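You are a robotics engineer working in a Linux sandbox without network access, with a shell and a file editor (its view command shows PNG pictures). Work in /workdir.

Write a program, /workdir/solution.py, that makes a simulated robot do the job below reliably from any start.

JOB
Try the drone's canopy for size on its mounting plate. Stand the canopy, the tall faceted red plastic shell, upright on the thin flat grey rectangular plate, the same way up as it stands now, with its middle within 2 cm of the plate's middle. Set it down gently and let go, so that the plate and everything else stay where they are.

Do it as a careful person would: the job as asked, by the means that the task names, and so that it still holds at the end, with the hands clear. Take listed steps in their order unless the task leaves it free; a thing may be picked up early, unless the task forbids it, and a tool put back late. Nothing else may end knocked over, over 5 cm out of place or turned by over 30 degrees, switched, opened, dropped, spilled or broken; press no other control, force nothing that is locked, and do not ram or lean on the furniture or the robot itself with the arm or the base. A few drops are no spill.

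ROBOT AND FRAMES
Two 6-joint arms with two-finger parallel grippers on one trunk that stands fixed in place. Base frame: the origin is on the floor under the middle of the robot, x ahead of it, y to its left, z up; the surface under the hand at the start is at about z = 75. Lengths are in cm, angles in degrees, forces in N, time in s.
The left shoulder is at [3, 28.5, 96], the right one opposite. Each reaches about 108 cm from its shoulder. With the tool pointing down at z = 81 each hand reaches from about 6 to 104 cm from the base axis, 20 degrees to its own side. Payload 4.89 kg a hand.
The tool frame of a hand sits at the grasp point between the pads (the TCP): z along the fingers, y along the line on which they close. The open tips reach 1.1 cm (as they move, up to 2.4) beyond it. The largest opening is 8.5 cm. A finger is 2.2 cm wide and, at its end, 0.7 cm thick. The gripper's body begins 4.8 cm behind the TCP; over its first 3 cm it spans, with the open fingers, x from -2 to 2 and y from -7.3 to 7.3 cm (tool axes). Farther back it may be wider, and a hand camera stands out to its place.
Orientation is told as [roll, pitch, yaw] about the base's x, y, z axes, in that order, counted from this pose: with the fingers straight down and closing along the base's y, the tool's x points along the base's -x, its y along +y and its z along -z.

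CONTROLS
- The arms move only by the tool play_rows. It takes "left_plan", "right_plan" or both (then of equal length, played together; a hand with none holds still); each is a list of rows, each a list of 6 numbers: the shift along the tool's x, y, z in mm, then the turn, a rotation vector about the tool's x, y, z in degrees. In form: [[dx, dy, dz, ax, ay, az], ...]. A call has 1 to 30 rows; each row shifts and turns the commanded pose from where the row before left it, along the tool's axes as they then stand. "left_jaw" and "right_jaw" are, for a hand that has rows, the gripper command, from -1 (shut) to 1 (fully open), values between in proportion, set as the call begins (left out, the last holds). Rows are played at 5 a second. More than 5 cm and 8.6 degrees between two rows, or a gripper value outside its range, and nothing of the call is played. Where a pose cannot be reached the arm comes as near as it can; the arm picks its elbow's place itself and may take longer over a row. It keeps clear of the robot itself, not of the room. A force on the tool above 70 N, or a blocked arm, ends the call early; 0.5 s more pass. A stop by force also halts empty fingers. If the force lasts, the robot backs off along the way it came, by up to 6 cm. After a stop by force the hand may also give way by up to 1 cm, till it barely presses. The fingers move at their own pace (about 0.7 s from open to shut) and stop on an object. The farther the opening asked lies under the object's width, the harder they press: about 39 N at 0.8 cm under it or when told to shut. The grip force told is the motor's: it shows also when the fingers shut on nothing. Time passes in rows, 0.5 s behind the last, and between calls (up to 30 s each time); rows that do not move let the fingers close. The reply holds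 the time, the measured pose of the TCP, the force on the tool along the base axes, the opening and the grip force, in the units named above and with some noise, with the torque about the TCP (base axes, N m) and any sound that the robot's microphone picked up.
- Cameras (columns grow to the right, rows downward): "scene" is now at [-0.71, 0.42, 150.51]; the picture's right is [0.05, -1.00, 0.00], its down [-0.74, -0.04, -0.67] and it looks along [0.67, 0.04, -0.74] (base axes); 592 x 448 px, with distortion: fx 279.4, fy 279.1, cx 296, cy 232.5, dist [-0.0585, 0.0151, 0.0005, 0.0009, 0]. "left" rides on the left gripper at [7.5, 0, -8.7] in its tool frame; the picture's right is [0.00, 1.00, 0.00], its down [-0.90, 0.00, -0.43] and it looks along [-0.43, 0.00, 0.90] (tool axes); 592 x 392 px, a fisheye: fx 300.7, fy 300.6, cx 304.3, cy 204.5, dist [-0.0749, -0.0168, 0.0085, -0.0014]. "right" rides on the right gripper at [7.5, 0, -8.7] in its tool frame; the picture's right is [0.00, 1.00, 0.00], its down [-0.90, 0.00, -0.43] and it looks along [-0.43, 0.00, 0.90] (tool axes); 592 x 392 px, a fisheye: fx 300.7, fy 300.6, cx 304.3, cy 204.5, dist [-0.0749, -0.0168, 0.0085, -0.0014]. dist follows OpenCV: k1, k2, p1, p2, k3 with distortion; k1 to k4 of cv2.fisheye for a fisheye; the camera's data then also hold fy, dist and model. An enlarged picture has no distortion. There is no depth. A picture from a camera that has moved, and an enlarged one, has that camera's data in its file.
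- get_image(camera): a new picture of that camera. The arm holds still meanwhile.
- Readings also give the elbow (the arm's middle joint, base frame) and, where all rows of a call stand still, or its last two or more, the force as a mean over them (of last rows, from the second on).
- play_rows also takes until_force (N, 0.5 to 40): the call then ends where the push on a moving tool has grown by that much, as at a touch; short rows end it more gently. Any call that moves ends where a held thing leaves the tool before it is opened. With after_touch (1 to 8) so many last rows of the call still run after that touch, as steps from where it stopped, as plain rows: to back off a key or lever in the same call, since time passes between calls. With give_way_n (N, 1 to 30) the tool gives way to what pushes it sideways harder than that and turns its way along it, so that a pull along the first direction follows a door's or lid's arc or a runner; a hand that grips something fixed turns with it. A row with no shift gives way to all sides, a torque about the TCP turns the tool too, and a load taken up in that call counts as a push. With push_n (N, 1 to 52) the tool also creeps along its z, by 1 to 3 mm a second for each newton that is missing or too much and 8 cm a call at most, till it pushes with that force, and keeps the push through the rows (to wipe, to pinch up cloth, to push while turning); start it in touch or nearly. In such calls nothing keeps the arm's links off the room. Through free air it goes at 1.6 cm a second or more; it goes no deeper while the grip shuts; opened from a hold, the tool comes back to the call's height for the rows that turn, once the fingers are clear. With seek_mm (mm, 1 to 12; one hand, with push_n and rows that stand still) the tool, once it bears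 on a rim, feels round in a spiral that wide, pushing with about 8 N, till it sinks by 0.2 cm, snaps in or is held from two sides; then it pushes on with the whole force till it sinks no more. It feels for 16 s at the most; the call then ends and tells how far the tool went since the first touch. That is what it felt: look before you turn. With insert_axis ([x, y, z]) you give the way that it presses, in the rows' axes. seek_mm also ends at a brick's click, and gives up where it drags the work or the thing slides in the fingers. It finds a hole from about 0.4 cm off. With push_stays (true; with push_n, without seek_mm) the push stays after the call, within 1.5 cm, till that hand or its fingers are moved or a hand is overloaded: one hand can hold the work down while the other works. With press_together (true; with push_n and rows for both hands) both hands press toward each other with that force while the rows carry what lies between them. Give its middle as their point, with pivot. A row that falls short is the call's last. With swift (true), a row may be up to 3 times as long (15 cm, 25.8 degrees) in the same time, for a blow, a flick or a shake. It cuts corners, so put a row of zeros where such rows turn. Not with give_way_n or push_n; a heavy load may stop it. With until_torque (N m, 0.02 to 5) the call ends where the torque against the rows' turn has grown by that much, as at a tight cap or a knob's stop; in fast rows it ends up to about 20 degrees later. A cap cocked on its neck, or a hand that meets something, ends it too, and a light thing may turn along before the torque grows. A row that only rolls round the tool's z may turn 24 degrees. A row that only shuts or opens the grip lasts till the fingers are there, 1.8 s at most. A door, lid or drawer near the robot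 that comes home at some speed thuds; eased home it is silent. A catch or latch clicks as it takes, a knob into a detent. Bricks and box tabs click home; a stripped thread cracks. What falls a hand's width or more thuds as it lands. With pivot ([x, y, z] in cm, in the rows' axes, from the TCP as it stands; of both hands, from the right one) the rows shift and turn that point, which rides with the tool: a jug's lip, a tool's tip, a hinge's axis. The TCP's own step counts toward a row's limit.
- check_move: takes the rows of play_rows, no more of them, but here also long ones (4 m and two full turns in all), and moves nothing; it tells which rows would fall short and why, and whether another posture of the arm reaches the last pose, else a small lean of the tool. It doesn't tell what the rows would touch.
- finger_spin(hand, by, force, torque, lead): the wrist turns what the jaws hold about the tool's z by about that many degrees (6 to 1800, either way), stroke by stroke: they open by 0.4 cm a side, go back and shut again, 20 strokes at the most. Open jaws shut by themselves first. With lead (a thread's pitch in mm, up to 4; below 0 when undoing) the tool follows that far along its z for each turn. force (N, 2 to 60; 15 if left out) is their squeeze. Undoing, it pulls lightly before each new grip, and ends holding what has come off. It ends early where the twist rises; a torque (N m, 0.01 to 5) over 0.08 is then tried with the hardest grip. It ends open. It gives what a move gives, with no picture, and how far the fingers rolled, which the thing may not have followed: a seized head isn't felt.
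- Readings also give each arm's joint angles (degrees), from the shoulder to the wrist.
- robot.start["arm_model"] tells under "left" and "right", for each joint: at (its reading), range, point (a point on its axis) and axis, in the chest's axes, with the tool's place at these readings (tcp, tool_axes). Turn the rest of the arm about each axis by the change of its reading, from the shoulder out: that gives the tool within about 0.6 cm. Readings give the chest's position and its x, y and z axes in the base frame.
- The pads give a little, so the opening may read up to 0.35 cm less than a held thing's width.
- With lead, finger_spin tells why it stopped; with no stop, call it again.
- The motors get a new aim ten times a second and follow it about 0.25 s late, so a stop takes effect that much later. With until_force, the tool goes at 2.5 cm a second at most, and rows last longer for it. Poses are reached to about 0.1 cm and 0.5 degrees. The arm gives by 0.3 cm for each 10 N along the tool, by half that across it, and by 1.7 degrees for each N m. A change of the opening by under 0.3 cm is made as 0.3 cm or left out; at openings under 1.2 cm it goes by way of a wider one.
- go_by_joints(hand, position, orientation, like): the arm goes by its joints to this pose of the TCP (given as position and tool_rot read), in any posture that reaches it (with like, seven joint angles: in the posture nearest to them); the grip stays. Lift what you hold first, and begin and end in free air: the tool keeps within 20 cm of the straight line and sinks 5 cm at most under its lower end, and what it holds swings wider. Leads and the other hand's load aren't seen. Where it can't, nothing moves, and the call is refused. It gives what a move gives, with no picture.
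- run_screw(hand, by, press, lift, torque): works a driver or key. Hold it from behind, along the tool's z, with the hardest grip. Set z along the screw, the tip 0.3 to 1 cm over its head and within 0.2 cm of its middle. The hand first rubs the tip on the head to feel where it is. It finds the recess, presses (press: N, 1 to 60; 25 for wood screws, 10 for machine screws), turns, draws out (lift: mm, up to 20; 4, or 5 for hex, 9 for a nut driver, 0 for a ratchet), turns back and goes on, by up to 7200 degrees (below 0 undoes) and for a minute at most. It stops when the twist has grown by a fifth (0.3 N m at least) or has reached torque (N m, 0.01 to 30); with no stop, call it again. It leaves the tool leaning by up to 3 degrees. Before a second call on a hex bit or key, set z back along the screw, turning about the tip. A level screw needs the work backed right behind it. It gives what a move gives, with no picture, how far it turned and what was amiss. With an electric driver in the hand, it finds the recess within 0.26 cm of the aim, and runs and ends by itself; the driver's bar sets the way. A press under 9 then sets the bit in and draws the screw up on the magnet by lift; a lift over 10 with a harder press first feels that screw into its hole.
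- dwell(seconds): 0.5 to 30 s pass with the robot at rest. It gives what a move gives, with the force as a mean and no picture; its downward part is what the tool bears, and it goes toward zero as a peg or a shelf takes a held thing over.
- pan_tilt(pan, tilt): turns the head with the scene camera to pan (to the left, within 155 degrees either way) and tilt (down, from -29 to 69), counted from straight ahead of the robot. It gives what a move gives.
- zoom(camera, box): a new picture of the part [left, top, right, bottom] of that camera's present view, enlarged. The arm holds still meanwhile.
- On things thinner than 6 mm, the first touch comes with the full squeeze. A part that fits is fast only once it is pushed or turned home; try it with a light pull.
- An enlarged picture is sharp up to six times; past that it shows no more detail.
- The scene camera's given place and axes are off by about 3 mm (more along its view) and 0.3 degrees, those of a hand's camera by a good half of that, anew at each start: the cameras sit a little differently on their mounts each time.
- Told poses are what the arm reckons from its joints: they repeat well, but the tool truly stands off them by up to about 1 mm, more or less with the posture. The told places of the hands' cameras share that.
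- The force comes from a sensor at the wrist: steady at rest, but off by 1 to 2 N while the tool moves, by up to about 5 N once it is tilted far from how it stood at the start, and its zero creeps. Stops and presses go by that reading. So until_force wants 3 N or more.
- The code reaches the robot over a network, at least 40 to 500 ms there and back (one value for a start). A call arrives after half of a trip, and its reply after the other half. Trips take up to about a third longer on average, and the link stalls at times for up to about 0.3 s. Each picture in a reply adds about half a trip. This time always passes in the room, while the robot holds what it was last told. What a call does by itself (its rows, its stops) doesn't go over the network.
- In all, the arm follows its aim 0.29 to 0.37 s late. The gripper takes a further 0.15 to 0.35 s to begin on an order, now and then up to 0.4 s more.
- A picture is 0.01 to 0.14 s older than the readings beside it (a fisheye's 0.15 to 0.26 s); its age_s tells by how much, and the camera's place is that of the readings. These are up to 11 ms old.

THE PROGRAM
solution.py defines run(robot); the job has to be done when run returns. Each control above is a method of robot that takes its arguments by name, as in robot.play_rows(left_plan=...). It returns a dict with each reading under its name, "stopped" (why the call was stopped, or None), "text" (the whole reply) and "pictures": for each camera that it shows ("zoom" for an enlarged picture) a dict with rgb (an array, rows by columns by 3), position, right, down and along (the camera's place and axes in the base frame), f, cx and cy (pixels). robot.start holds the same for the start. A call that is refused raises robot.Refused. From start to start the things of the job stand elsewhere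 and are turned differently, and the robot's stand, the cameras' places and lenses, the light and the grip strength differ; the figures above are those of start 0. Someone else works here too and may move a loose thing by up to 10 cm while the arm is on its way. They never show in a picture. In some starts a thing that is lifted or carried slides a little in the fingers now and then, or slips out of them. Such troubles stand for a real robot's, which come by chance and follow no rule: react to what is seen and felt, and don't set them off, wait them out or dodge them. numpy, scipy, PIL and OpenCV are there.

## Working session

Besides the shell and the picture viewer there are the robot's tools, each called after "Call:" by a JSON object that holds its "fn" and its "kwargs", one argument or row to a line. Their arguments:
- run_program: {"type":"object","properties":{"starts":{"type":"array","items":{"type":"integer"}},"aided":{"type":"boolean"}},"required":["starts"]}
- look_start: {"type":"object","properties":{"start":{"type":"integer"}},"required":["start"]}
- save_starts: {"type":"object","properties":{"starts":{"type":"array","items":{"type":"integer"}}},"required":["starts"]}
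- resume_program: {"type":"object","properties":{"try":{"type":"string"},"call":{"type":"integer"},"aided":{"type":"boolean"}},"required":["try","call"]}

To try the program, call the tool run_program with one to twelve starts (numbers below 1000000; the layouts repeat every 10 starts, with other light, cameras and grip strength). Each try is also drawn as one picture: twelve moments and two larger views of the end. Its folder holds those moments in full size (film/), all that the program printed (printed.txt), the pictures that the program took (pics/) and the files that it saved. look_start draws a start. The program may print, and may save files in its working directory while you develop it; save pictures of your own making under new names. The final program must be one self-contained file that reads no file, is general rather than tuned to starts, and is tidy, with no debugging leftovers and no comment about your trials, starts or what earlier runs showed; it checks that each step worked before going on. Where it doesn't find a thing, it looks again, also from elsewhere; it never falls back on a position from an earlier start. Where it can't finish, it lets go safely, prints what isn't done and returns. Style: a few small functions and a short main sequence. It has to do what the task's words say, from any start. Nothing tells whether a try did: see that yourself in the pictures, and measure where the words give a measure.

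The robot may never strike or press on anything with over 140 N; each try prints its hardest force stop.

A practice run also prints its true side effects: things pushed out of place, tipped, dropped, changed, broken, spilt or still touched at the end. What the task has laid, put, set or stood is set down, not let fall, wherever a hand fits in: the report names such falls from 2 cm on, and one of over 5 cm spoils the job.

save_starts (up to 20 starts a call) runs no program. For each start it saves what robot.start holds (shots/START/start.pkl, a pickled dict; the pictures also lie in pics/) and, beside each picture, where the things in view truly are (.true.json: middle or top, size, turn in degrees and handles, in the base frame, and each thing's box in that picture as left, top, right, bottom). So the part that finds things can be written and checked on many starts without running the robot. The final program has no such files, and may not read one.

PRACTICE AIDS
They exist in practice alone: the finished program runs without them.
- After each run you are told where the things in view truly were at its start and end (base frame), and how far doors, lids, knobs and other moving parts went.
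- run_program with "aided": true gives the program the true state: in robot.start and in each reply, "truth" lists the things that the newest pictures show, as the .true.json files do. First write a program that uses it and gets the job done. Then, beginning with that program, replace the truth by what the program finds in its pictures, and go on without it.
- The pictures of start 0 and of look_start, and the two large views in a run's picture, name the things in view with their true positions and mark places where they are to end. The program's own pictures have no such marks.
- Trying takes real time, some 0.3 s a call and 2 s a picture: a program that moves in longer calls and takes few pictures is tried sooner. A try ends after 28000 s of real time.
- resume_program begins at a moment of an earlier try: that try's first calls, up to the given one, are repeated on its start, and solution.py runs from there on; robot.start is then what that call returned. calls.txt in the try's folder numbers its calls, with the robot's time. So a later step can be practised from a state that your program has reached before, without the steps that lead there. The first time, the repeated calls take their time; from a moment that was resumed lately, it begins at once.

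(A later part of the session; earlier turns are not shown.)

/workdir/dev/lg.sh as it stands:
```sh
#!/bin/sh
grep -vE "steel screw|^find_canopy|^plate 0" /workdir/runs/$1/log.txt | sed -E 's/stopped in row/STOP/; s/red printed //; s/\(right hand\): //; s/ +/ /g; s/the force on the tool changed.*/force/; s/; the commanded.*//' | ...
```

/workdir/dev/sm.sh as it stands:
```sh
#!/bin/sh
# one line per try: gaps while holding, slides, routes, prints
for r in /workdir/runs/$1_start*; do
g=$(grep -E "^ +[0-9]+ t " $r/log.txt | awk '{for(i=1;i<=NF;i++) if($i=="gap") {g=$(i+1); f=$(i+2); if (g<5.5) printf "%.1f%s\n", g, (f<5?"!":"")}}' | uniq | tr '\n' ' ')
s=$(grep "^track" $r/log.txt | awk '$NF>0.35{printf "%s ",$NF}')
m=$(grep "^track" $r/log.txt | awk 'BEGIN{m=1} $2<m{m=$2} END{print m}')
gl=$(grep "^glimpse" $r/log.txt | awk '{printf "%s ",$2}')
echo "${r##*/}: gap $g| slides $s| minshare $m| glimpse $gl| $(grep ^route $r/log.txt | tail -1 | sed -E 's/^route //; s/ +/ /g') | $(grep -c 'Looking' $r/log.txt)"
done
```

Call:
{"fn": "run_program", "kwargs": {
  "starts": [137,138,139,140,141,142,143,144,145,146],
  "aided": true
}}

```text
start 137: the program ran to its end; ended at 171 s after 72 calls; force stops 0; side effects: none; picture: runs/026_start137/film.png
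truly, at the start (base frame, cm): red printed canopy middle [101.2, -3.4, 79.7], turned -90.0 degrees; grey mounting plate middle [92.9, -5.2, 75.6], turned -142.0 degrees; red propeller nut middle [68.6, 3.0, 94.7], turned -90.0 degrees; motor bell middle [68.6, 3.0, 92.5], turned to 0.0 degrees (shut 0.0, open 360.0); motor bell middle [68.6, 37.0, 92.5], turned to 0.0 degrees (shut 0.0, open 360.0); iron cord middle [65.0, -31.3, 75.4]; spare radio receiver middle [67.0, 5.6, 76.3], turned -63.0 degrees; red battery lead middle [76.7, 21.3, 78.5]; tied jumper wire bundle middle [74.7, -10.6, 75.8], turned -90.0 degrees; black battery lead middle [76.5, 21.7, 78.3]; four-wire signal lead middle [70.7, -6.9, 75.8], turned -90.0 degrees; long-nose pliers middle [69.5, 34.4, 75.9], turned -85.0 degrees; flight battery's amber socket middle [76.2, 26.0, 76.6], turned -28.0 degrees; quadcopter's amber plug middle [76.8, 27.2, 76.7], turned -28.0 degrees; five-wire signal lead middle [65.7, -0.6, 75.7], turned -90.0 degrees; pliers handle middle [71.2, 36.0, 75.9], turned to -0.0 degrees (shut 0.0, open 35.0)
truly, at the end (base frame, cm): red printed canopy middle [91.9, -5.6, 80.4], turned -75.0 degrees; grey mounting plate middle [92.9, -5.2, 75.6], turned -142.0 degrees; red propeller nut middle [101.4, 3.0, 94.7], turned -90.0 degrees; motor bell middle [101.4, 3.0, 92.5], turned to -0.0 degrees (shut 0.0, open 360.0); tail light button middle [97.5, -13.4, 78.7], slid to -0.0 (shut 0.0, open 0.2); blue painter's tape middle [99.6, -16.0, 80.0], turned -98.0 degrees; red tail light middle [96.5, -10.2, 77.4], turned -100.0 degrees; soldering iron middle [82.0, -8.8, 76.3], turned -136.0 degrees; red propeller nut middle [68.6, 3.0, 94.7], turned -90.0 degrees;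 long steel screw middle [89.6, -2.0, 75.7], turned -50.0 degrees; long steel screw middle [90.1, -1.1, 75.7], turned -47.0 degrees; long steel screw middle [90.1, -0.4, 75.7], turned -44.0 degrees; motor bell middle [68.6, 3.0, 92.5], turned to -0.0 degrees (shut 0.0, open 360.0); long steel screw middle [90.3, 0.3, 75.7], turned -45.0 degrees; motor bell middle [68.6, 37.0, 92.5], turned to -0.0 degrees (shut 0.0, open 360.0); screwdriver bit middle [81.2, -3.1, 75.7], turned 85.0 degrees
truly, parts that move: motor bell turns from 0 (shut) to 360 (open) degrees: 0 at the start, 0 to 0 on the way, -0 at the end; motor bell turns from 0 (shut) to 360 (open) degrees: 0 at the start, 0 to 0 on the way, -0 at the end; pliers handle turns from 0 (shut) to 35 (open) degrees: -0 at the start, -0 to -0 on the way, -0 at the end; motor bell turns from 0 (shut) to 360 (open) degrees: 0 at the start, 0 to 0 on the way, -0 at the end; tail light button slides from 0 (shut) to 2 (open) mm: -0 at the start, -0 to -0 on the way, -0 at the end; soldering station power button slides from 0 (shut) to 2 (open) mm: -0 at the start, -0 to -0 on the way, -0 at the end; temperature dial turns from -60 (shut) to 60 (open) degrees: -60 at the start, -60 to -60 on the way, -60 at the end; 9 mm box's right catch turns from 0 (shut) to 80 (open) degrees: -0 at the start, -0 to -0 on the way, -0 at the end
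Done: the canopy stands on the plate.

start 138: the program ran to its end; ended at 182 s after 72 calls; force stops 0; side effects: none; picture: runs/026_start138/film.png
truly, at the start (base frame, cm): red printed canopy middle [96.2, -3.4, 79.7], turned -90.0 degrees; grey mounting plate middle [87.9, -5.2, 75.6], turned -142.0 degrees; red propeller nut middle [63.6, 37.0, 94.7], turned -90.0 degrees; motor bell middle [63.6, 37.0, 92.5], turned to 0.0 degrees (shut 0.0, open 360.0); quadcopter middle [80.0, 21.4, 83.9], turned -90.0 degrees; black power lead middle [72.7, 29.8, 78.1]; red power lead middle [73.2, 29.4, 78.1]; quadcopter's amber plug middle [71.8, 27.2, 76.7], turned -28.0 degrees; red battery lead middle [71.7, 21.3, 78.5]; black battery lead middle [71.5, 21.7, 78.3]; flight battery's amber socket middle [71.2, 26.0, 76.6], turned -28.0 degrees; pliers handle middle [66.2, 36.0, 75.9], turned to -0.0 degrees (shut 0.0, open 35.0); long-nose pliers middle [64.5, 34.4, 75.9], turned -85.0 degrees; flight battery middle [77.4, 19.2, 81.4], turned -90.0 degrees; blue spudger middle [70.2, 40.7, 75.7], turned -106.0 degrees; iron cord middle [60.0, -31.3, 75.4]
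truly, at the end (base frame, cm): red printed canopy middle [86.9, -5.3, 80.4], turned -81.0 degrees; grey mounting plate middle [87.9, -5.2, 75.6], turned -142.0 degrees; red propeller nut middle [63.6, 37.0, 94.7], turned -90.0 degrees; motor bell middle [63.6, 37.0, 92.5], turned to 0.0 degrees (shut 0.0, open 360.0); red propeller nut middle [96.4, 3.0, 94.7], turned -90.0 degrees; motor bell middle [96.4, 3.0, 92.5], turned to 0.0 degrees (shut 0.0, open 360.0); tail light button middle [92.5, -13.4, 78.7], slid to -0.0 (shut 0.0, open 0.2); blue painter's tape middle [94.6, -16.0, 80.0], turned -98.0 degrees; quadcopter middle [80.0, 21.4, 83.9], turned -90.0 degrees; red tail light middle [91.5, -10.2, 77.4], turned -100.0 degrees; black power lead middle [72.7, 29.8, 78.1]; red power lead middle [73.2, 29.4, 78.1]; soldering iron middle [77.0, -8.8, 76.3], turned -136.0 degrees; long steel screw middle [84.6, -2.0, 75.7], turned -50.0 degrees; long steel screw middle [85.1, -1.1, 75.7], turned -47.0 degrees; long steel screw middle [85.1, -0.4, 75.7], turned -44.0 degrees
truly, parts that move: motor bell turns from 0 (shut) to 360 (open) degrees: 0 at the start, 0 to 0 on the way, 0 at the end; pliers handle turns from 0 (shut) to 35 (open) degrees: -0 at the start, -0 to -0 on the way, -0 at the end; motor bell turns from 0 (shut) to 360 (open) degrees: 0 at the start, 0 to 0 on the way, 0 at the end; motor bell turns from 0 (shut) to 360 (open) degrees: 0 at the start, 0 to 0 on the way, 0 at the end; tail light button slides from 0 (shut) to 2 (open) mm: -0 at the start, -0 to -0 on the way, -0 at the end; motor bell turns from 0 (shut) to 360 (open) degrees: 0 at the start, 0 to 0 on the way, 0 at the end
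Done: the canopy stands on the plate.

start 139: the program ran to its end; ended at 152 s after 72 calls; force stops 0; side effects: none; picture: runs/026_start139/film.png
truly, at the start (base frame, cm): red printed canopy middle [96.2, -8.4, 79.7], turned -90.0 degrees; grey mounting plate middle [87.9, -10.2, 75.6], turned -142.0 degrees; red propeller nut middle [63.6, 32.0, 94.7], turned -90.0 degrees; motor bell middle [63.6, 32.0, 92.5], turned to 0.0 degrees (shut 0.0, open 360.0); red propeller nut middle [63.6, -2.0, 94.7], turned -90.0 degrees; motor bell middle [63.6, -2.0, 92.5], turned to 0.0 degrees (shut 0.0, open 360.0); iron cord middle [60.0, -36.3, 75.4]; tied jumper wire bundle middle [69.7, -15.6, 75.8], turned -90.0 degrees; soldering iron middle [77.0, -13.8, 76.3], turned -136.0 degrees; quadcopter middle [80.0, 16.4, 83.9], turned -90.0 degrees; four-wire signal lead middle [65.7, -11.9, 75.8], turned -90.0 degrees; soldering station power button middle [75.7, -51.2, 81.4], slid to -0.0 (shut 0.0, open 0.2); red battery lead middle [71.7, 16.3, 78.5]; black battery lead middle [71.5, 16.7, 78.3]; soldering station middle [81.6, -48.0, 79.4], turned -90.0 degrees; temperature dial middle [74.8, -50.4, 77.6], turned to -60.0 degrees (shut -60.0, open 60.0)
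truly, at the end (base frame, cm): red printed canopy middle [86.8, -10.3, 80.4], turned -81.0 degrees; grey mounting plate middle [87.9, -10.2, 75.6], turned -142.0 degrees; red propeller nut middle [96.4, -2.0, 94.7], turned -90.0 degrees; red propeller nut middle [63.6, 32.0, 94.7], turned -90.0 degrees; motor bell middle [96.4, -2.0, 92.5], turned to 0.0 degrees (shut 0.0, open 360.0); motor bell middle [63.6, 32.0, 92.5], turned to 0.0 degrees (shut 0.0, open 360.0); tail light button middle [92.5, -18.4, 78.7], slid to -0.0 (shut 0.0, open 0.2); blue painter's tape middle [94.6, -21.0, 80.0], turned -98.0 degrees; red tail light middle [91.5, -15.2, 77.4], turned -100.0 degrees; red propeller nut middle [63.6, -2.0, 94.7], turned -90.0 degrees; soldering iron middle [77.0, -13.8, 76.3], turned -136.0 degrees; long steel screw middle [84.6, -7.0, 75.7], turned -50.0 degrees; motor bell middle [63.6, -2.0, 92.5], turned to 0.0 degrees (shut 0.0, open 360.0); long steel screw middle [85.1, -6.1, 75.7], turned -47.0 degrees; long steel screw middle [85.1, -5.4, 75.7], turned -44.0 degrees; long steel screw middle [85.3, -4.7, 75.7], turned -45.0 degrees
truly, parts that move: motor bell turns from 0 (shut) to 360 (open) degrees: 0 at the start, 0 to 0 on the way, 0 at the end; motor bell turns from 0 (shut) to 360 (open) degrees: 0 at the start, 0 to 0 on the way, 0 at the end; soldering station power button slides from 0 (shut) to 2 (open) mm: -0 at the start, -0 to -0 on the way, -0 at the end; temperature dial turns from -60 (shut) to 60 (open) degrees: -60 at the start, -60 to -60 on the way, -60 at the end; motor bell turns from 0 (shut) to 360 (open) degrees: 0 at the start, 0 to 0 on the way, 0 at the end; tail light button slides from 0 (shut) to 2 (open) mm: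 -0 at the start, -0 to -0 on the way, -0 at the end; 9 mm box's right catch turns from 0 (shut) to 80 (open) degrees: -0 at the start, -0 to -0 on the way, -0 at the end; motor bell turns from 0 (shut) to 360 (open) degrees: 0 at the start, 0 to 0 on the way, 0 at the end
Done: the canopy stands on the plate.

start 140: the program ran to its end; ended at 322 s after 122 calls; force stops 0; side effects: none; picture: runs/026_start140/film.png
truly, at the start (base frame, cm): red printed canopy middle [96.2, -8.4, 79.7], turned -90.0 degrees; grey mounting plate middle [87.9, -10.2, 75.6], turned -142.0 degrees; red propeller nut middle [63.6, 32.1, 94.7], turned -90.0 degrees; motor bell middle [63.6, 32.1, 92.5], turned to 0.0 degrees (shut 0.0, open 360.0); red propeller nut middle [63.6, -2.0, 94.7], turned -90.0 degrees; motor bell middle [63.6, -2.0, 92.5], turned to 0.0 degrees (shut 0.0, open 360.0); quadcopter middle [80.0, 16.4, 83.9], turned -90.0 degrees; red battery lead middle [71.7, 16.4, 78.5]; black battery lead middle [71.5, 16.7, 78.3]; soldering station power button middle [75.7, -51.2, 81.4], slid to -0.0 (shut 0.0, open 0.2); flight battery middle [77.4, 14.2, 81.4], turned -90.0 degrees; black power lead middle [72.7, 24.8, 78.1]; red power lead middle [73.2, 24.5, 78.1]; flight battery's amber socket middle [71.2, 21.0, 76.6], turned -28.0 degrees; quadcopter's amber plug middle [71.8, 22.2, 76.7], turned -28.0 degrees; iron cord middle [60.0, -36.3, 75.4]
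truly, at the end (base frame, cm): red printed canopy middle [86.7, -10.3, 80.4], turned -79.0 degrees; grey mounting plate middle [87.9, -10.2, 75.6], turned -142.0 degrees; red propeller nut middle [63.6, 32.1, 94.7], turned -90.0 degrees; motor bell middle [63.6, 32.1, 92.5], turned to 0.0 degrees (shut 0.0, open 360.0); red propeller nut middle [96.4, -2.0, 94.7], turned -90.0 degrees; motor bell middle [96.4, -2.0, 92.5], turned to 0.0 degrees (shut 0.0, open 360.0); red propeller nut middle [63.6, -2.0, 94.7], turned -90.0 degrees; tail light button middle [92.5, -18.4, 78.7], slid to -0.0 (shut 0.0, open 0.2); blue painter's tape middle [94.6, -21.0, 80.0], turned -98.0 degrees; motor bell middle [63.6, -2.0, 92.5], turned to 0.0 degrees (shut 0.0, open 360.0); red tail light middle [91.5, -15.1, 77.4], turned -100.0 degrees; quadcopter middle [80.0, 16.4, 83.9], turned -90.0 degrees; soldering iron middle [77.0, -13.8, 76.3], turned -136.0 degrees; long steel screw middle [84.6, -7.0, 75.7], turned -50.0 degrees; long steel screw middle [85.1, -6.1, 75.7], turned -47.0 degrees; long steel screw middle [85.1, -5.3, 75.7], turned -44.0 degrees
truly, parts that move: motor bell turns from 0 (shut) to 360 (open) degrees: 0 at the start, 0 to 0 on the way, 0 at the end; motor bell turns from 0 (shut) to 360 (open) degrees: 0 at the start, 0 to 0 on the way, 0 at the end; soldering station power button slides from 0 (shut) to 2 (open) mm: -0 at the start, -0 to -0 on the way, -0 at the end; motor bell turns from 0 (shut) to 360 (open) degrees: 0 at the start, 0 to 0 on the way, 0 at the end; tail light button slides from 0 (shut) to 2 (open) mm: -0 at the start, -0 to -0 on the way, -0 at the end; motor bell turns from 0 (shut) to 360 (open) degrees: 0 at the start,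 0 to 0 on the way, 0 at the end; 9 mm box's right catch turns from 0 (shut) to 80 (open) degrees: -0 at the start, -0 to -0 on the way, -0 at the end; 9 mm box's left catch turns from 0 (shut) to 80 (open) degrees: -0 at the start, -0 to -0 on the way, -0 at the end
Looking again: the canopy has slipped far in the fingers.
Done: the canopy stands on the plate.

start 141: the program ran to its end; ended at 364 s after 176 calls; force stops 0; side effects: mount plate was pushed out of place; picture: runs/026_start141/film.png
truly, at the start (base frame, cm): red printed canopy middle [101.2, -3.4, 79.7], turned -90.0 degrees; grey mounting plate middle [92.9, -5.2, 75.6], turned -142.0 degrees; red propeller nut middle [68.6, 37.0, 94.7], turned -90.0 degrees; red propeller nut middle [68.6, 3.0, 94.7], turned -90.0 degrees; motor bell middle [68.6, 37.0, 92.5], turned to 0.0 degrees (shut 0.0, open 360.0); motor bell middle [68.6, 3.0, 92.5], turned to 0.0 degrees (shut 0.0, open 360.0); quadcopter middle [85.0, 21.4, 83.9], turned -90.0 degrees; red battery lead middle [76.7, 21.3, 78.5]; black battery lead middle [76.5, 21.7, 78.3]; spare radio receiver middle [67.0, 5.6, 76.3], turned -63.0 degrees; flight battery's amber socket middle [76.2, 26.0, 76.6], turned -28.0 degrees; quadcopter's amber plug middle [76.8, 27.2, 76.7], turned -28.0 degrees; iron cord middle [65.0, -31.3, 75.4]; black power lead middle [77.7, 29.8, 78.1]; red power lead middle [78.2, 29.4, 78.1]; flight battery middle [82.4, 19.2, 81.4], turned -90.0 degrees
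truly, at the end (base frame, cm): red printed canopy middle [101.4, -3.2, 79.7], turned -92.0 degrees; grey mounting plate middle [87.9, -7.1, 76.7], turned -126.0 degrees; red propeller nut middle [101.4, 3.0, 94.7], turned -90.0 degrees; motor bell middle [101.4, 3.0, 92.5], turned to 0.0 degrees (shut 0.0, open 360.0); red propeller nut middle [68.6, 37.0, 94.7], turned -90.0 degrees; red propeller nut middle [68.6, 3.0, 94.7], turned -90.0 degrees; motor bell middle [68.6, 37.0, 92.5], turned to 0.0 degrees (shut 0.0, open 360.0); motor bell middle [68.6, 3.0, 92.5], turned to 0.0 degrees (shut 0.0, open 360.0); blue painter's tape middle [99.6, -16.0, 80.0], turned -98.0 degrees; tail light button middle [97.5, -13.5, 78.7], slid to -0.0 (shut 0.0, open 0.2); red tail light middle [96.7, -10.2, 77.4], turned -103.0 degrees; quadcopter middle [85.0, 21.4, 83.9], turned -90.0 degrees; red battery lead middle [76.7, 21.3, 78.5]; black battery lead middle [76.5, 21.7, 78.3]; spare radio receiver middle [67.0, 5.6, 76.3], turned -63.0 degrees; red tape dispenser middle [109.2, -15.1, 77.6], turned -88.0 degrees
truly, parts that move: motor bell turns from 0 (shut) to 360 (open) degrees: 0 at the start, 0 to 0 on the way, 0 at the end; motor bell turns from 0 (shut) to 360 (open) degrees: 0 at the start, 0 to 0 on the way, 0 at the end; motor bell turns from 0 (shut) to 360 (open) degrees: 0 at the start, 0 to 0 on the way, 0 at the end; tail light button slides from 0 (shut) to 2 (open) mm: -0 at the start, -0 to -0 on the way, -0 at the end; motor bell turns from 0 (shut) to 360 (open) degrees: 0 at the start, 0 to 0 on the way, 0 at the end; soldering station power button slides from 0 (shut) to 2 (open) mm: -0 at the start, -0 to -0 on the way, -0 at the end
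Looking again: the canopy has not come to rest on the plate.
Looking again: the plate is not found.
Looking again: the plate is not found.
Looking again: the plate is not found.
Looking again: the plate is not found.
Looking again: the plate is not found.
Not done: the canopy is not seen to stand on the plate.

start 142: the program ran to its end; ended at 157 s after 74 calls; force stops 0; side effects: none; picture: runs/026_start142/film.png
truly, at the start (base frame, cm): red printed canopy middle [96.2, -3.4, 79.7], turned -90.0 degrees; grey mounting plate middle [87.9, -5.2, 75.6], turned -142.0 degrees; red propeller nut middle [63.6, 37.0, 94.7], turned -90.0 degrees; red propeller nut middle [63.6, 3.0, 94.7], turned -90.0 degrees; motor bell middle [63.6, 37.0, 92.5], turned to 0.0 degrees (shut 0.0, open 360.0); motor bell middle [63.6, 3.0, 92.5], turned to 0.0 degrees (shut 0.0, open 360.0); iron cord middle [60.0, -31.3, 75.4]; spare radio receiver middle [62.0, 5.6, 76.3], turned -63.0 degrees; tied jumper wire bundle middle [69.7, -10.6, 75.8], turned -90.0 degrees; four-wire signal lead middle [65.7, -6.9, 75.8], turned -90.0 degrees; red battery lead middle [71.7, 21.3, 78.5]; black battery lead middle [71.5, 21.7, 78.3]; flight battery's amber socket middle [71.2, 26.0, 76.6], turned -28.0 degrees; quadcopter middle [80.0, 21.4, 83.9], turned -90.0 degrees; long-nose pliers middle [64.5, 34.4, 75.9], turned -85.0 degrees; quadcopter's amber plug middle [71.8, 27.2, 76.7], turned -28.0 degrees
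truly, at the end (base frame, cm): red printed canopy middle [86.7, -5.3, 80.4], turned -82.0 degrees; grey mounting plate middle [88.0, -5.2, 75.6], turned -142.0 degrees; red propeller nut middle [96.4, 3.0, 94.7], turned -90.0 degrees; motor bell middle [96.4, 3.0, 92.5], turned to 0.0 degrees (shut 0.0, open 360.0); red propeller nut middle [63.6, 37.0, 94.7], turned -90.0 degrees; red propeller nut middle [63.6, 3.0, 94.7], turned -90.0 degrees; motor bell middle [63.6, 37.0, 92.5], turned to 0.0 degrees (shut 0.0, open 360.0); motor bell middle [63.6, 3.0, 92.5], turned to 0.0 degrees (shut 0.0, open 360.0); tail light button middle [92.5, -13.4, 78.7], slid to -0.0 (shut 0.0, open 0.2); blue painter's tape middle [94.6, -16.0, 80.0], turned -98.0 degrees; red tail light middle [91.5, -10.2, 77.4], turned -100.0 degrees; soldering iron middle [77.0, -8.8, 76.3], turned -136.0 degrees; long steel screw middle [84.6, -2.0, 75.7], turned -50.0 degrees; long steel screw middle [85.1, -1.1, 75.7], turned -47.0 degrees; long steel screw middle [85.1, -0.4, 75.7], turned -44.0 degrees; long steel screw middle [85.3, 0.3, 75.7], turned -45.0 degrees
truly, parts that move: motor bell turns from 0 (shut) to 360 (open) degrees: 0 at the start, 0 to 0 on the way, 0 at the end; motor bell turns from 0 (shut) to 360 (open) degrees: 0 at the start, 0 to 0 on the way, 0 at the end; motor bell turns from 0 (shut) to 360 (open) degrees: 0 at the start, 0 to 0 on the way, 0 at the end; tail light button slides from 0 (shut) to 2 (open) mm: -0 at the start, -0 to -0 on the way, -0 at the end; soldering station power button slides from 0 (shut) to 2 (open) mm: -0 at the start, -0 to -0 on the way, -0 at the end; 9 mm box's right catch turns from 0 (shut) to 80 (open) degrees: -0 at the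 start, -0 to -0 on the way, -0 at the end; motor bell turns from 0 (shut) to 360 (open) degrees: 0 at the start, 0 to 0 on the way, 0 at the end; temperature dial turns from -60 (shut) to 60 (open) degrees: -60 at the start, -60 to -60 on the way, -60 at the end
Done: the canopy stands on the plate.

start 143: the program ran to its end; ended at 156 s after 72 calls; force stops 0; side effects: none; picture: runs/026_start143/film.png
truly, at the start (base frame, cm): red printed canopy middle [96.2, -8.4, 79.7], turned -90.0 degrees; grey mounting plate middle [87.9, -10.2, 75.6], turned -142.0 degrees; red propeller nut middle [63.6, 32.0, 94.7], turned -90.0 degrees; motor bell middle [63.6, 32.0, 92.5], turned to 0.0 degrees (shut 0.0, open 360.0); quadcopter middle [80.0, 16.4, 83.9], turned -90.0 degrees; red battery lead middle [71.7, 16.3, 78.5]; black battery lead middle [71.5, 16.7, 78.3]; black power lead middle [72.7, 24.8, 78.1]; red power lead middle [73.2, 24.4, 78.1]; flight battery's amber socket middle [71.2, 21.0, 76.6], turned -28.0 degrees; quadcopter's amber plug middle [71.8, 22.2, 76.7], turned -28.0 degrees; flight battery middle [77.4, 14.2, 81.4], turned -90.0 degrees; long-nose pliers middle [64.5, 29.4, 75.9], turned -85.0 degrees; pliers handle middle [66.2, 31.0, 75.9], turned to -0.0 degrees (shut 0.0, open 35.0); red propeller nut middle [63.6, -2.0, 94.7], turned -90.0 degrees; motor bell middle [63.6, -2.0, 92.5], turned to 0.0 degrees (shut 0.0, open 360.0)
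truly, at the end (base frame, cm): red printed canopy middle [86.6, -10.7, 80.4], turned -81.0 degrees; grey mounting plate middle [87.8, -10.2, 75.6], turned -143.0 degrees; red propeller nut middle [63.6, 32.0, 94.7], turned -90.0 degrees; motor bell middle [63.6, 32.0, 92.5], turned to 0.0 degrees (shut 0.0, open 360.0); quadcopter middle [80.0, 16.4, 83.9], turned -90.0 degrees; red propeller nut middle [96.4, -2.0, 94.7], turned -90.0 degrees; red battery lead middle [71.7, 16.3, 78.5]; black battery lead middle [71.5, 16.7, 78.3]; motor bell middle [96.4, -2.0, 92.5], turned to 0.0 degrees (shut 0.0, open 360.0); black power lead middle [72.7, 24.8, 78.1]; red power lead middle [73.2, 24.4, 78.1]; flight battery's amber socket middle [71.2, 21.0, 76.6], turned -28.0 degrees; quadcopter's amber plug middle [71.8, 22.2, 76.7], turned -28.0 degrees; flight battery middle [77.4, 14.2, 81.4], turned -90.0 degrees; tail light button middle [92.5, -18.4, 78.7], slid to -0.0 (shut 0.0, open 0.2); blue painter's tape middle [94.6, -21.0, 80.0], turned -98.0 degrees
truly, parts that move: motor bell turns from 0 (shut) to 360 (open) degrees: 0 at the start, 0 to 0 on the way, 0 at the end; pliers handle turns from 0 (shut) to 35 (open) degrees: -0 at the start, -0 to -0 on the way, -0 at the end; motor bell turns from 0 (shut) to 360 (open) degrees: 0 at the start, 0 to 0 on the way, 0 at the end; motor bell turns from 0 (shut) to 360 (open) degrees: 0 at the start, 0 to 0 on the way, 0 at the end; tail light button slides from 0 (shut) to 2 (open) mm: -0 at the start, -0 to -0 on the way, -0 at the end; motor bell turns from 0 (shut) to 360 (open) degrees: 0 at the start, 0 to 0 on the way, 0 at the end
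Done: the canopy stands on the plate.

start 144: the program ran to its end; ended at 151 s after 72 calls; force stops 0; side effects: none; picture: runs/026_start144/film.png
truly, at the start (base frame, cm): red printed canopy middle [101.2, -3.4, 79.7], turned -90.0 degrees; grey mounting plate middle [92.9, -5.2, 75.6], turned -142.0 degrees; red propeller nut middle [68.6, 3.0, 94.7], turned -90.0 degrees; motor bell middle [68.6, 3.0, 92.5], turned to 0.0 degrees (shut 0.0, open 360.0); iron cord middle [65.0, -31.3, 75.4]; spare radio receiver middle [67.0, 5.6, 76.3], turned -63.0 degrees; red propeller nut middle [68.6, 37.0, 94.7], turned -90.0 degrees; motor bell middle [68.6, 37.0, 92.5], turned to 0.0 degrees (shut 0.0, open 360.0); red battery lead middle [76.7, 21.3, 78.5]; black battery lead middle [76.5, 21.7, 78.3]; five-wire signal lead middle [65.7, -0.6, 75.7], turned -90.0 degrees; tied jumper wire bundle middle [74.7, -10.6, 75.8], turned -90.0 degrees; flight battery's amber socket middle [76.2, 26.0, 76.6], turned -28.0 degrees; quadcopter middle [85.0, 21.4, 83.9], turned -90.0 degrees; quadcopter's amber plug middle [76.8, 27.2, 76.7], turned -28.0 degrees; four-wire signal lead middle [70.7, -6.9, 75.8], turned -90.0 degrees
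truly, at the end (base frame, cm): red printed canopy middle [92.2, -5.2, 80.4], turned -77.0 degrees; grey mounting plate middle [92.7, -5.2, 75.6], turned -143.0 degrees; red propeller nut middle [68.6, 3.0, 94.7], turned -90.0 degrees; motor bell middle [68.6, 3.0, 92.5], turned to 0.0 degrees (shut 0.0, open 360.0); red propeller nut middle [101.4, 3.0, 94.7], turned -90.0 degrees; motor bell middle [101.4, 3.0, 92.5], turned to 0.0 degrees (shut 0.0, open 360.0); tail light button middle [97.5, -13.5, 78.7], slid to -0.0 (shut 0.0, open 0.2); blue painter's tape middle [99.6, -16.0, 80.0], turned -98.0 degrees; red tail light middle [96.6, -10.2, 77.4], turned -102.0 degrees; spare radio receiver middle [67.0, 5.6, 76.3], turned -63.0 degrees; soldering iron middle [82.0, -8.8, 76.3], turned -136.0 degrees; motor bell middle [68.6, 37.0, 92.5], turned to 0.0 degrees (shut 0.0, open 360.0); long steel screw middle [89.6, -2.1, 75.7], turned -49.0 degrees; long steel screw middle [90.0, -1.2, 75.7], turned -47.0 degrees; long steel screw middle [90.1, -0.4, 75.7], turned -44.0 degrees; long steel screw middle [90.3, 0.2, 75.7], turned -46.0 degrees
truly, parts that move: motor bell turns from 0 (shut) to 360 (open) degrees: 0 at the start, 0 to 0 on the way, 0 at the end; motor bell turns from 0 (shut) to 360 (open) degrees: 0 at the start, 0 to 0 on the way, 0 at the end; soldering station power button slides from 0 (shut) to 2 (open) mm: -0 at the start, -0 to -0 on the way, -0 at the end; motor bell turns from 0 (shut) to 360 (open) degrees: 0 at the start, 0 to 0 on the way, 0 at the end; tail light button slides from 0 (shut) to 2 (open) mm: -0 at the start, -0 to -0 on the way, -0 at the end; 9 mm box's right catch turns from 0 (shut) to 80 (open) degrees: -0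 at the start, -0 to -0 on the way, -0 at the end; motor bell turns from 0 (shut) to 360 (open) degrees: 0 at the start, 0 to 0 on the way, 0 at the end; temperature dial turns from -60 (shut) to 60 (open) degrees: -60 at the start, -60 to -60 on the way, -60 at the end
Done: the canopy stands on the plate.

start 145: the program ran to its end; ended at 154 s after 72 calls; force stops 0; side effects: none; picture: runs/026_start145/film.png
truly, at the start (base frame, cm): red printed canopy middle [96.2, -3.4, 79.7], turned -90.0 degrees; grey mounting plate middle [87.9, -5.2, 75.6], turned -142.0 degrees; motor bell middle [63.6, 3.0, 92.5], turned to 0.0 degrees (shut 0.0, open 360.0); iron cord middle [60.0, -31.3, 75.4]; red propeller nut middle [63.6, 37.0, 94.7], turned -90.0 degrees; soldering station power button middle [75.7, -46.2, 81.4], slid to -0.0 (shut 0.0, open 0.2); motor bell middle [63.6, 37.0, 92.5], turned to 0.0 degrees (shut 0.0, open 360.0); temperature dial middle [74.8, -45.4, 77.6], turned to -60.0 degrees (shut -60.0, open 60.0); spare radio receiver middle [62.0, 5.6, 76.3], turned -63.0 degrees; soldering station middle [81.6, -43.0, 79.4], turned -90.0 degrees; iron stand middle [63.0, -52.0, 77.3], turned 0.0 degrees; red battery lead middle [71.7, 21.3, 78.5]; tied jumper wire bundle middle [69.7, -10.6, 75.8], turned -90.0 degrees; black battery lead middle [71.5, 21.7, 78.3]; quadcopter middle [80.0, 21.4, 83.9], turned -90.0 degrees; five-wire signal lead middle [60.7, -0.6, 75.7], turned -90.0 degrees
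truly, at the end (base frame, cm): red printed canopy middle [86.6, -5.4, 80.4], turned -81.0 degrees; grey mounting plate middle [87.9, -5.2, 75.6], turned -142.0 degrees; red propeller nut middle [63.6, 3.0, 94.7], turned -90.0 degrees; motor bell middle [63.6, 3.0, 92.5], turned to 0.0 degrees (shut 0.0, open 360.0); red propeller nut middle [96.4, 3.0, 94.7], turned -90.0 degrees; motor bell middle [96.4, 3.0, 92.5], turned to 0.0 degrees (shut 0.0, open 360.0); tail light button middle [92.5, -13.4, 78.7], slid to -0.0 (shut 0.0, open 0.2); blue painter's tape middle [94.6, -16.0, 80.0], turned -98.0 degrees; red tail light middle [91.5, -10.2, 77.4], turned -100.0 degrees; red propeller nut middle [63.6, 37.0, 94.7], turned -90.0 degrees; soldering iron middle [77.0, -8.8, 76.3], turned -136.0 degrees; long steel screw middle [84.6, -2.0, 75.7], turned -50.0 degrees; motor bell middle [63.6, 37.0, 92.5], turned to 0.0 degrees (shut 0.0, open 360.0); long steel screw middle [85.1, -1.1, 75.7], turned -47.0 degrees; long steel screw middle [85.1, -0.4, 75.7], turned -44.0 degrees; long steel screw middle [85.3, 0.3, 75.7], turned -45.0 degrees
truly, parts that move: motor bell turns from 0 (shut) to 360 (open) degrees: 0 at the start, 0 to 0 on the way, 0 at the end; soldering station power button slides from 0 (shut) to 2 (open) mm: -0 at the start, -0 to -0 on the way, -0 at the end; motor bell turns from 0 (shut) to 360 (open) degrees: 0 at the start, 0 to 0 on the way, 0 at the end; temperature dial turns from -60 (shut) to 60 (open) degrees: -60 at the start, -60 to -60 on the way, -60 at the end; motor bell turns from 0 (shut) to 360 (open) degrees: 0 at the start, 0 to 0 on the way, 0 at the end; tail light button slides from 0 (shut) to 2 (open) mm: -0 at the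 start, -0 to -0 on the way, -0 at the end; 9 mm box's right catch turns from 0 (shut) to 80 (open) degrees: -0 at the start, -0 to -0 on the way, -0 at the end; motor bell turns from 0 (shut) to 360 (open) degrees: 0 at the start, 0 to 0 on the way, 0 at the end
Done: the canopy stands on the plate.

start 146: the program ran to its end; ended at 146 s after 72 calls; force stops 0; side effects: none; picture: runs/026_start146/film.png
truly, at the start (base frame, cm): red printed canopy middle [96.2, -8.4, 79.7], turned -90.0 degrees; grey mounting plate middle [87.9, -10.2, 75.6], turned -142.0 degrees; red propeller nut middle [63.6, -2.0, 94.7], turned -90.0 degrees; motor bell middle [63.6, -2.0, 92.5], turned to 0.0 degrees (shut 0.0, open 360.0); red propeller nut middle [63.6, 32.0, 94.7], turned -90.0 degrees; motor bell middle [63.6, 32.0, 92.5], turned to 0.0 degrees (shut 0.0, open 360.0); spare radio receiver middle [62.0, 0.6, 76.3], turned -63.0 degrees; red battery lead middle [71.7, 16.3, 78.5]; black battery lead middle [71.5, 16.7, 78.3]; flight battery's amber socket middle [71.2, 21.0, 76.6], turned -28.0 degrees; quadcopter middle [80.0, 16.4, 83.9], turned -90.0 degrees; quadcopter's amber plug middle [71.8, 22.2, 76.7], turned -28.0 degrees; long-nose pliers middle [64.5, 29.4, 75.9], turned -85.0 degrees; black power lead middle [72.7, 24.8, 78.1]; red power lead middle [73.2, 24.4, 78.1]; iron cord middle [60.0, -36.3, 75.4]
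truly, at the end (base frame, cm): red printed canopy middle [87.0, -10.5, 80.4], turned -81.0 degrees; grey mounting plate middle [87.9, -10.2, 75.6], turned -142.0 degrees; red propeller nut middle [96.4, -2.0, 94.7], turned -90.0 degrees; motor bell middle [96.4, -2.0, 92.5], turned to 0.0 degrees (shut 0.0, open 360.0); red propeller nut middle [63.6, -2.0, 94.7], turned -90.0 degrees; motor bell middle [63.6, -2.0, 92.5], turned to 0.0 degrees (shut 0.0, open 360.0); red propeller nut middle [63.6, 32.0, 94.7], turned -90.0 degrees; motor bell middle [63.6, 32.0, 92.5], turned to 0.0 degrees (shut 0.0, open 360.0); tail light button middle [92.5, -18.4, 78.7], slid to -0.0 (shut 0.0, open 0.2); blue painter's tape middle [94.6, -21.0, 80.0], turned -98.0 degrees; red tail light middle [91.6, -15.2, 77.4], turned -102.0 degrees; soldering iron middle [77.0, -13.8, 76.3], turned -136.0 degrees; long steel screw middle [84.6, -7.0, 75.7], turned -50.0 degrees; spare radio receiver middle [62.0, 0.6, 76.3], turned -63.0 degrees; long steel screw middle [85.1, -6.1, 75.7], turned -47.0 degrees; long steel screw middle [85.1, -5.4, 75.7], turned -44.0 degrees
truly, parts that move: motor bell turns from 0 (shut) to 360 (open) degrees: 0 at the start, 0 to 0 on the way, 0 at the end; motor bell turns from 0 (shut) to 360 (open) degrees: 0 at the start, 0 to 0 on the way, 0 at the end; motor bell turns from 0 (shut) to 360 (open) degrees: 0 at the start, 0 to 0 on the way, 0 at the end; tail light button slides from 0 (shut) to 2 (open) mm: -0 at the start, -0 to -0 on the way, -0 at the end; soldering station power button slides from 0 (shut) to 2 (open) mm: -0 at the start, -0 to -0 on the way, -0 at the end; motor bell turns from 0 (shut) to 360 (open) degrees: 0 at the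 start, 0 to 0 on the way, 0 at the end; 9 mm box's left catch turns from 0 (shut) to 80 (open) degrees: -0 at the start, -0 to -0 on the way, -0 at the end; temperature dial turns from -60 (shut) to 60 (open) degrees: -60 at the start, -60 to -60 on the way, -60 at the end
Done: the canopy stands on the plate.
```

```bash
cd /workdir; dev/sm.sh 026; dev/lg.sh 026_start141 1,110 | grep -v ^gain
```

```text
026_start137: gap 5.3! 4.8 | slides 0.36 | minshare 0.78| glimpse 0.98 0.98 0.94 | 27.79 (0.45, 3.5, 10, 4, 0) [(0.53, 1.05)] off [-1.04 -0.28] 59.96 [0.45 0.85 1.11 1.39 1.68 1.74 1.73] | 0
026_start138: gap 5.3! 4.7 4.6 | slides | minshare 0.80| glimpse 0.97 0.94 0.95 | 27.95 (0.45, 3.5, 10, 4, 0) [(0.53, 1.07)] off [-1.04 -0.26] 54.93 [0.45 0.73 0.99 1.27 1.55 1.58 1.68] | 0
026_start139: gap 5.3! 4.8 | slides | minshare 0.79| glimpse 0.98 0.97 0.94 | 47.05 (0.45, 3.5, 10, 0, 0) [(0.28, 1.21)] off [-1.1 -0.18] 54.56 [0.45 1.06 1.23 1.41 1.61 1.7 1.64] | 0
026_start140: gap 5.3! 4.8 4.5 5.3! 4.7 | slides 1.38 | minshare 0.76| glimpse 0.97 0.95 0.98 0.98 0.94 | 33.50 (0.45, 3.5, 10, 0, 0) [(0.53, 1.12)] off [-1.04 -0.26] 57.20 [0.81 0.89 1.06 1.22 1.33 1.74 1.78] | 1
026_start141: gap 5.3! 4.8 | slides 0.37 | minshare 0.86| glimpse 0.98 0.97 0.55 | 29.52 (0.45, 4.0, 10, 0, 0) [(0.56, 1.18)] off [-0.95 -0.57] 69.56 [0.47 1.1 1.25 1.44 1.58 1.66 1.9 ] | 6
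026_start142: gap 5.3! 4.8 4.7 | slides 0.54 0.49 | minshare 0.75| glimpse 0.98 0.96 0.94 | 26.32 (0.45, 3.5, 10, 4, 0) [(0.53, 1.17)] off [-0.94 -0.05] 54.74 [0.45 0.95 1.22 1.49 1.77 1.8 1.87] | 0
026_start143: gap 5.3! 4.7 | slides | minshare 0.86| glimpse 0.98 0.95 0.91 | 25.89 (0.45, 3.5, 10, 4, 0) [(0.54, 0.96)] off [-1.05 -0.25] 54.61 [0.45 0.96 1.22 1.5 1.78 1.75 1.8 ] | 0
026_start144: gap 5.3! 4.7 4.6 4.5 | slides 0.40 | minshare 0.76| glimpse 0.97 0.96 0.95 | 29.87 (0.45, 3.5, 10, 4, 0) [(0.49, 1.15)] off [-0.88 -0.15] 59.60 [0.45 0.89 1.14 1.41 1.69 1.81 1.7 ] | 0
026_start145: gap 5.3! 4.7 | slides | minshare 0.79| glimpse 0.97 0.94 0.97 | 25.96 (0.45, 3.5, 10, 4, 0) [(0.56, 1.08)] off [-1.13 -0.3 ] 54.54 [0.45 0.84 1.11 1.38 1.67 1.54 1.76] | 0
026_start146: gap 5.3! 4.7 4.6 | slides | minshare 0.82| glimpse 0.97 0.94 0.96 | 27.18 (0.45, 3.5, 6, 0, 0) [(0.52, 1.12)] off [-0.96 -0.21] 55.01 [0.54 1.38 1.47 1.58 1.69 1.77 1.77] | 0
stands_on [ 7.94 -3.49 -0.95] 8.68 0.51
glimpse 0.98 [91.64 -5.57 76.15]
grip (0, 0, 0) -0.18 1.15
route 29.52 (0.45, 4.0, 10, 0, 0) [(0.56, 1.18)] off [-0.95 -0.57] 69.56 [0.47 1.1 1.25 1.44 1.58 1.66 1.9 ]
 24 t 74.00 [97.82, -7.2, 85.21] F [2.1, -1.4, 2.2] gap 6.12 0.10 
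track 0.98 [101.27 -3.45 75.2 ] [-0. 0.5 44.8] 0.02
 26 t 78.60 [102.63, -2.58, 79.9] F [1.9, -1.9, 1.6] gap 6.12 0.10 
track 0.97 [101.29 -3.47 75.2 ] [-0. 0.5 45.2] 0.08
 28 t 81.20 [102.64, -2.6, 79.9] F [2.0, -1.9, 1.5] gap 5.32 0.10 
 29 t 84.30 [103.45, -1.53, 79.09] F [1.8, -2.1, 2.3] gap 5.32 0.20 
 30 t 86.70 [103.43, -1.53, 79.14] F [1.7, -1.8, 4.8] gap 4.80 30.40 
 truth 30 canopy [101.2, -3.1, 79.7] -91.00 1
glimpse 0.97 [91.86 -5.52 76.15]
track 0.97 [101.36 -3.2 75.34] [-1. 0.3 44.2] 0.37
 34 t 88.90 [103.42, -1.83, 79.42] F [2.3, -1.4, 1.4] gap 4.76 29.50 
 truth 34 canopy [101.2, -3.3, 80.0] -91.00 1
track 0.99 [101.34 -3.41 75.65] [-0.8 0.2 44.1] 0.10
stop 0 0.00
 36 t 92.50 [100.45, 1.77, 80.62] F [2.3, -1.6, 1.3] gap 4.76 29.50 
 truth 36 canopy [98.4, 0.0, 81.2] -87.00 9
 truth 36 grey mounting plate [92.3, -4.9, 75.9] -136.00 6
track 0.97 [97.86 0.34 76.95] [ 9.1 1.5 48.4] 0.18
stop 1 0.18
 38 t 94.80 [98.8, 1.53, 80.64] F [2.3, -1.7, 2.3] gap 4.76 29.90 
 truth 38 canopy [96.9, -0.4, 81.2] -83.00 9
 truth 38 grey mounting plate [91.7, -5.0, 76.4] -132.00 16
track 0.96 [ 9.632e+01 -3.000e-02 7.698e+01] [ 9.5 0.9 52.4] 0.07
stop 2 0.18
 40 t 97.00 [97.01, 1.16, 80.99] F [2.2, -1.3, 2.3] gap 4.76 30.50 
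 truth 40 canopy [95.3, -0.9, 81.6] -79.00 9
 truth 40 grey mounting plate [90.2, -5.0, 76.9] -122.00 25
track 0.95 [94.61 -0.69 77.31] [ 9.4 1.6 57.2] 0.15
stop 3 0.18
 42 t 99.20 [95.18, 0.91, 81.02] F [2.4, -1.4, 1.9] gap 4.76 29.40 
 truth 42 canopy [93.7, -1.2, 81.6] -75.00 9
 truth 42 grey mounting plate [88.7, -5.3, 77.2] -114.00 27
track 0.96 [92.97 -1.05 77.33] [ 9.3 1.3 61.2] 0.06
stop 4 0.18
glimpse 0.55 [91.09 -5.37 76.15]
 46 t 101.20 [95.18, 0.92, 80.99] F [2.2, -1.2, 1.9] gap 4.76 29.30 
track 0.96 [92.96 -1.03 77.31] [ 9.3 1.4 61.2] 0.05
stop 4 0.18
 48 t 103.30 [93.35, 0.52, 81.21] F [2.4, -0.5, 2.2] gap 4.76 29.30 
 truth 48 canopy [92.0, -1.7, 81.8] -71.00 9
 truth 48 grey mounting plate [87.8, -5.5, 78.0] -100.00 45
 truth 48 soldering iron [81.9, -8.7, 76.4] -135.00 22
track 0.94 [91.32 -1.49 77.54] [ 9.5 -0.1 65.3] 0.16
stop 5 0.18
 50 t 106.80 [92.58, -3.77, 80.93] F [2.3, -0.6, 2.8] gap 4.76 29.50 
 truth 50 canopy [91.3, -6.1, 81.5] -66.00 1
 truth 50 grey mounting plate [87.5, -6.5, 77.9] -109.00 49
 truth 50 soldering iron [82.0, -8.8, 76.3] -136.00 24
track 0.89 [91.33 -6.22 77.12] [-0.7 0.9 69. ] 0.06
stop 6 0.14
 52 t 108.80 [93.11, -3.43, 80.52] F [1.9, -1.4, 2.2] gap 4.76 29.40 
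 truth 52 canopy [91.8, -5.7, 81.0] -66.00 1
 truth 52 grey mounting plate [87.7, -6.5, 77.6] -108.00 41
 53 t 112.10 [93.56, -3.28, 80.81] F [2.4, -1.1, 3.0] gap 4.76 29.20 STOP 14 the arm was blocked (forearm on something o
 truth 53 canopy [92.3, -5.6, 81.3] -66.00 3
 truth 53 grey mounting plate [87.8, -6.5, 77.4] -107.00 34
 truth 53 red tail light [96.7, -10.2, 77.4] -103.00 45
track 0.86 [92.4 -5.7 76.89] [-1.7 -0.5 69.4] 0.06
stands_on [-0.67 -0.01 0.77] 0.67 1.79
 55 t 113.90 [92.43, -3.78, 80.59] F [2.6, -1.1, 1.7] gap 4.76 30.00 
 truth 55 canopy [91.1, -6.1, 81.2] -66.00 1
 truth 55 grey mounting plate [87.4, -6.6, 77.8] -107.00 47
track 0.90 [91.14 -6.25 76.79] [-0.6 1.3 69. ] 0.03
stop 6 0.14
 57 t 117.50 [93.35, 0.56, 81.12] F [2.0, -1.6, 2.3] gap 4.76 29.10 
 truth 57 canopy [92.0, -1.7, 81.7] -71.00 9
 truth 57 grey mounting plate [87.1, -6.5, 78.0] -105.00 55
track 0.95 [91.31 -1.44 77.37] [ 9.2 0.3 65. ] 0.13
stop 5 0.13
 59 t 119.80 [95.13, 0.72, 81.03] F [1.7, -1.4, 2.3] gap 4.76 29.40 
 truth 59 canopy [93.6, -1.4, 81.6] -75.00 9
 truth 59 grey mounting plate [87.6, -6.9, 76.9] -123.00 22
track 0.94 [92.88 -1.15 77.32] [ 9.5 1. 60.8] 0.08
stop 4 0.13
 61 t 122.00 [96.95, 1.13, 80.94] F [1.6, -1.4, 2.3] gap 4.76 29.50 
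 truth 61 canopy [95.3, -0.9, 81.5] -79.00 9
 truth 61 grey mounting plate [87.9, -7.1, 76.7] -126.00 10
track 0.94 [94.58 -0.72 77.28] [ 9.5 1.6 57.5] 0.25
stop 3 0.30
 63 t 124.20 [98.84, 1.55, 80.71] F [2.0, -1.5, 2.1] gap 4.76 29.50 
 truth 63 canopy [97.0, -0.3, 81.3] -83.00 9
track 0.95 [96.28 -0.1 77.02] [ 9.6 1.9 52.9] 0.08
stop 2 0.28
 65 t 126.40 [100.77, 1.89, 80.55] F [1.9, -1.3, 1.7] gap 4.76 29.40 
 truth 65 canopy [98.8, 0.2, 81.1] -88.00 9
track 0.95 [98.13 0.47 76.83] [ 9.1 1.4 48.3] 0.07
stop 1 0.28
 67 t 130.00 [103.61, -1.7, 79.46] F [1.7, -1.6, 1.5] gap 4.76 29.30 
```

View /workdir/runs/026_start141/film.png

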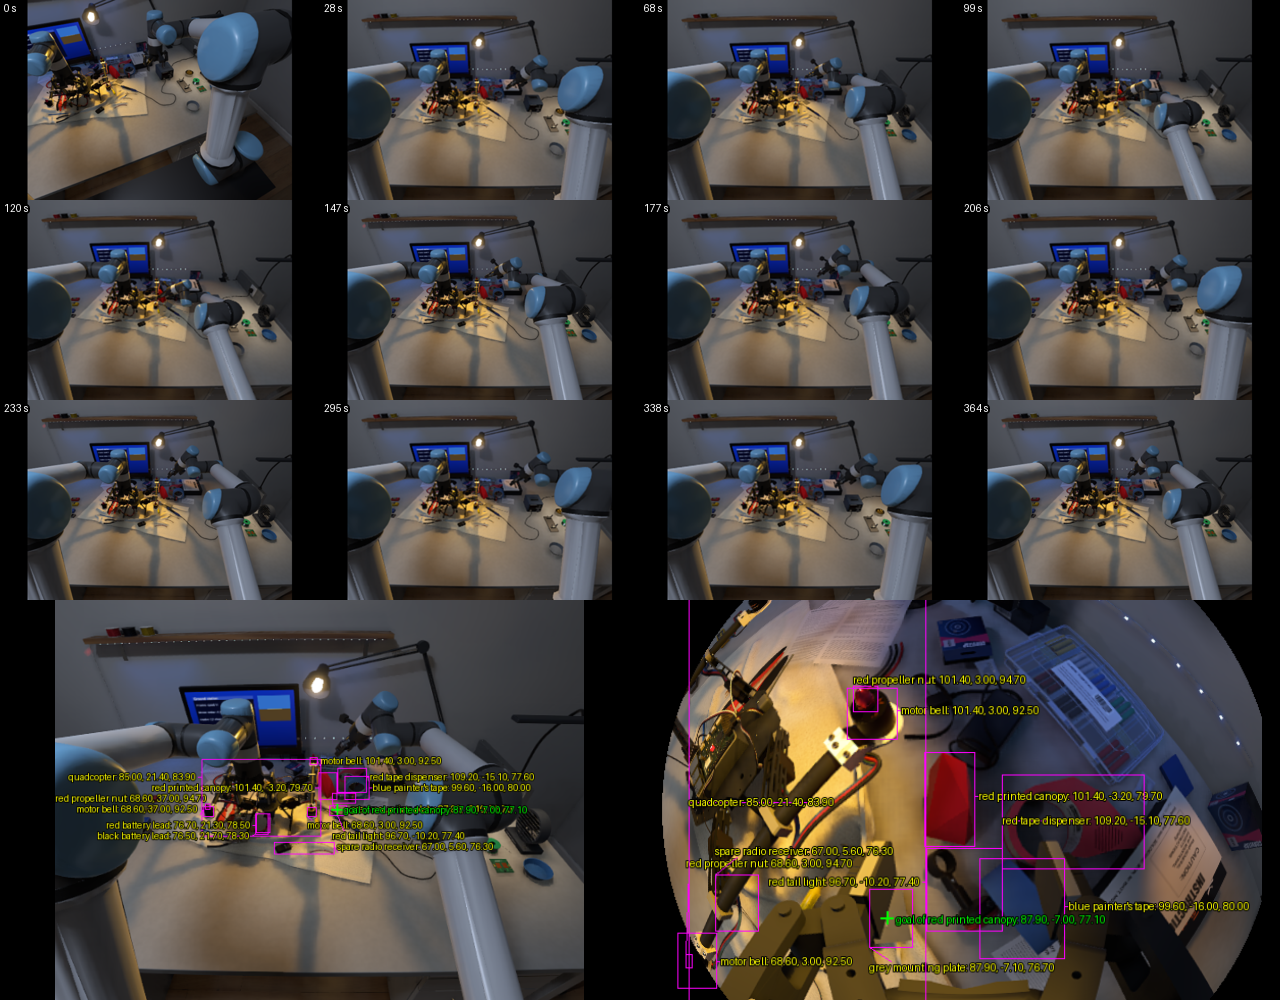

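```bash
cd /workdir; ls runs/026_start141/pics/*.png | xargs -n1 basename | tr '\n' ' '; python - <<'E'
from PIL import Image
import glob
R='runs/026_start141/pics/'
z=sorted(glob.glob(R+'*zoom.png'))
print(z)
ims=[Image.open(f).resize((592,448)) for f in z[1:6]]
r=sorted(glob.glob(R+'*right.png'))
W=Image.new('RGB',(592*3,448*2))
for i,m in enumerate(ims): W.paste(m,(i%3*592,i//3*448))
W.save('/tmp/m.png')
E
```

```text
000_left.png 000_right.png 000_scene.png 002_scene.png 003_scene.png 004_zoom.png 009_right.png 011_right.png 014_right.png 016_right.png 019_right.png 021_right.png 024_right.png 025_scene.png 026_zoom.png 031_right.png 033_right.png 039_scene.png 040_zoom.png 041_right.png 043_right.png 046_right.png 048_right.png 050_right.png 053_right.png 054_scene.png 055_zoom.png 057_right.png 059_right.png 062_right.png 065_right.png 068_right.png 070_right.png 072_right.png 075_right.png 077_right.png 080_right.png 082_right.png 090_scene.png 091_scene.png 092_zoom.png 094_right.png 097_right.png 099_right.png 102_right.png 104_right.png 107_right.png 109_right.png 114_scene.png 115_scene.png 116_zoom.png 118_right.png 120_right.png 123_right.png 125_right.png 127_right.png 130_right.png 132_right.png 137_scene.png 138_scene.png 139_zoom.png 141_right.png 143_right.png 146_right.png 148_right.png 150_right.png 153_right.png 155_right.png 160_scene.png 161_scene.png 162_zoom.png 164_right.png 166_right.png 168_right.png 171_right.png 173_right.png 175_right.png 177_right.png 182_scene.png 183_scene.png 184_zoom.png 186_right.png 188_right.png 190_right.png 193_right.png 195_right.png 197_right.png 199_right.png 204_scene.png 205_scene.png 206_zoom.png ['runs/026_start141/pics/004_zoom.png', 'runs/026_start141/pics/026_zoom.png', 'runs/026_start141/pics/040_zoom.png',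 'runs/026_start141/pics/055_zoom.png', 'runs/026_start141/pics/092_zoom.png', 'runs/026_start141/pics/116_zoom.png', 'runs/026_start141/pics/139_zoom.png', 'runs/026_start141/pics/162_zoom.png', 'runs/026_start141/pics/184_zoom.png', 'runs/026_start141/pics/206_zoom.png']
```

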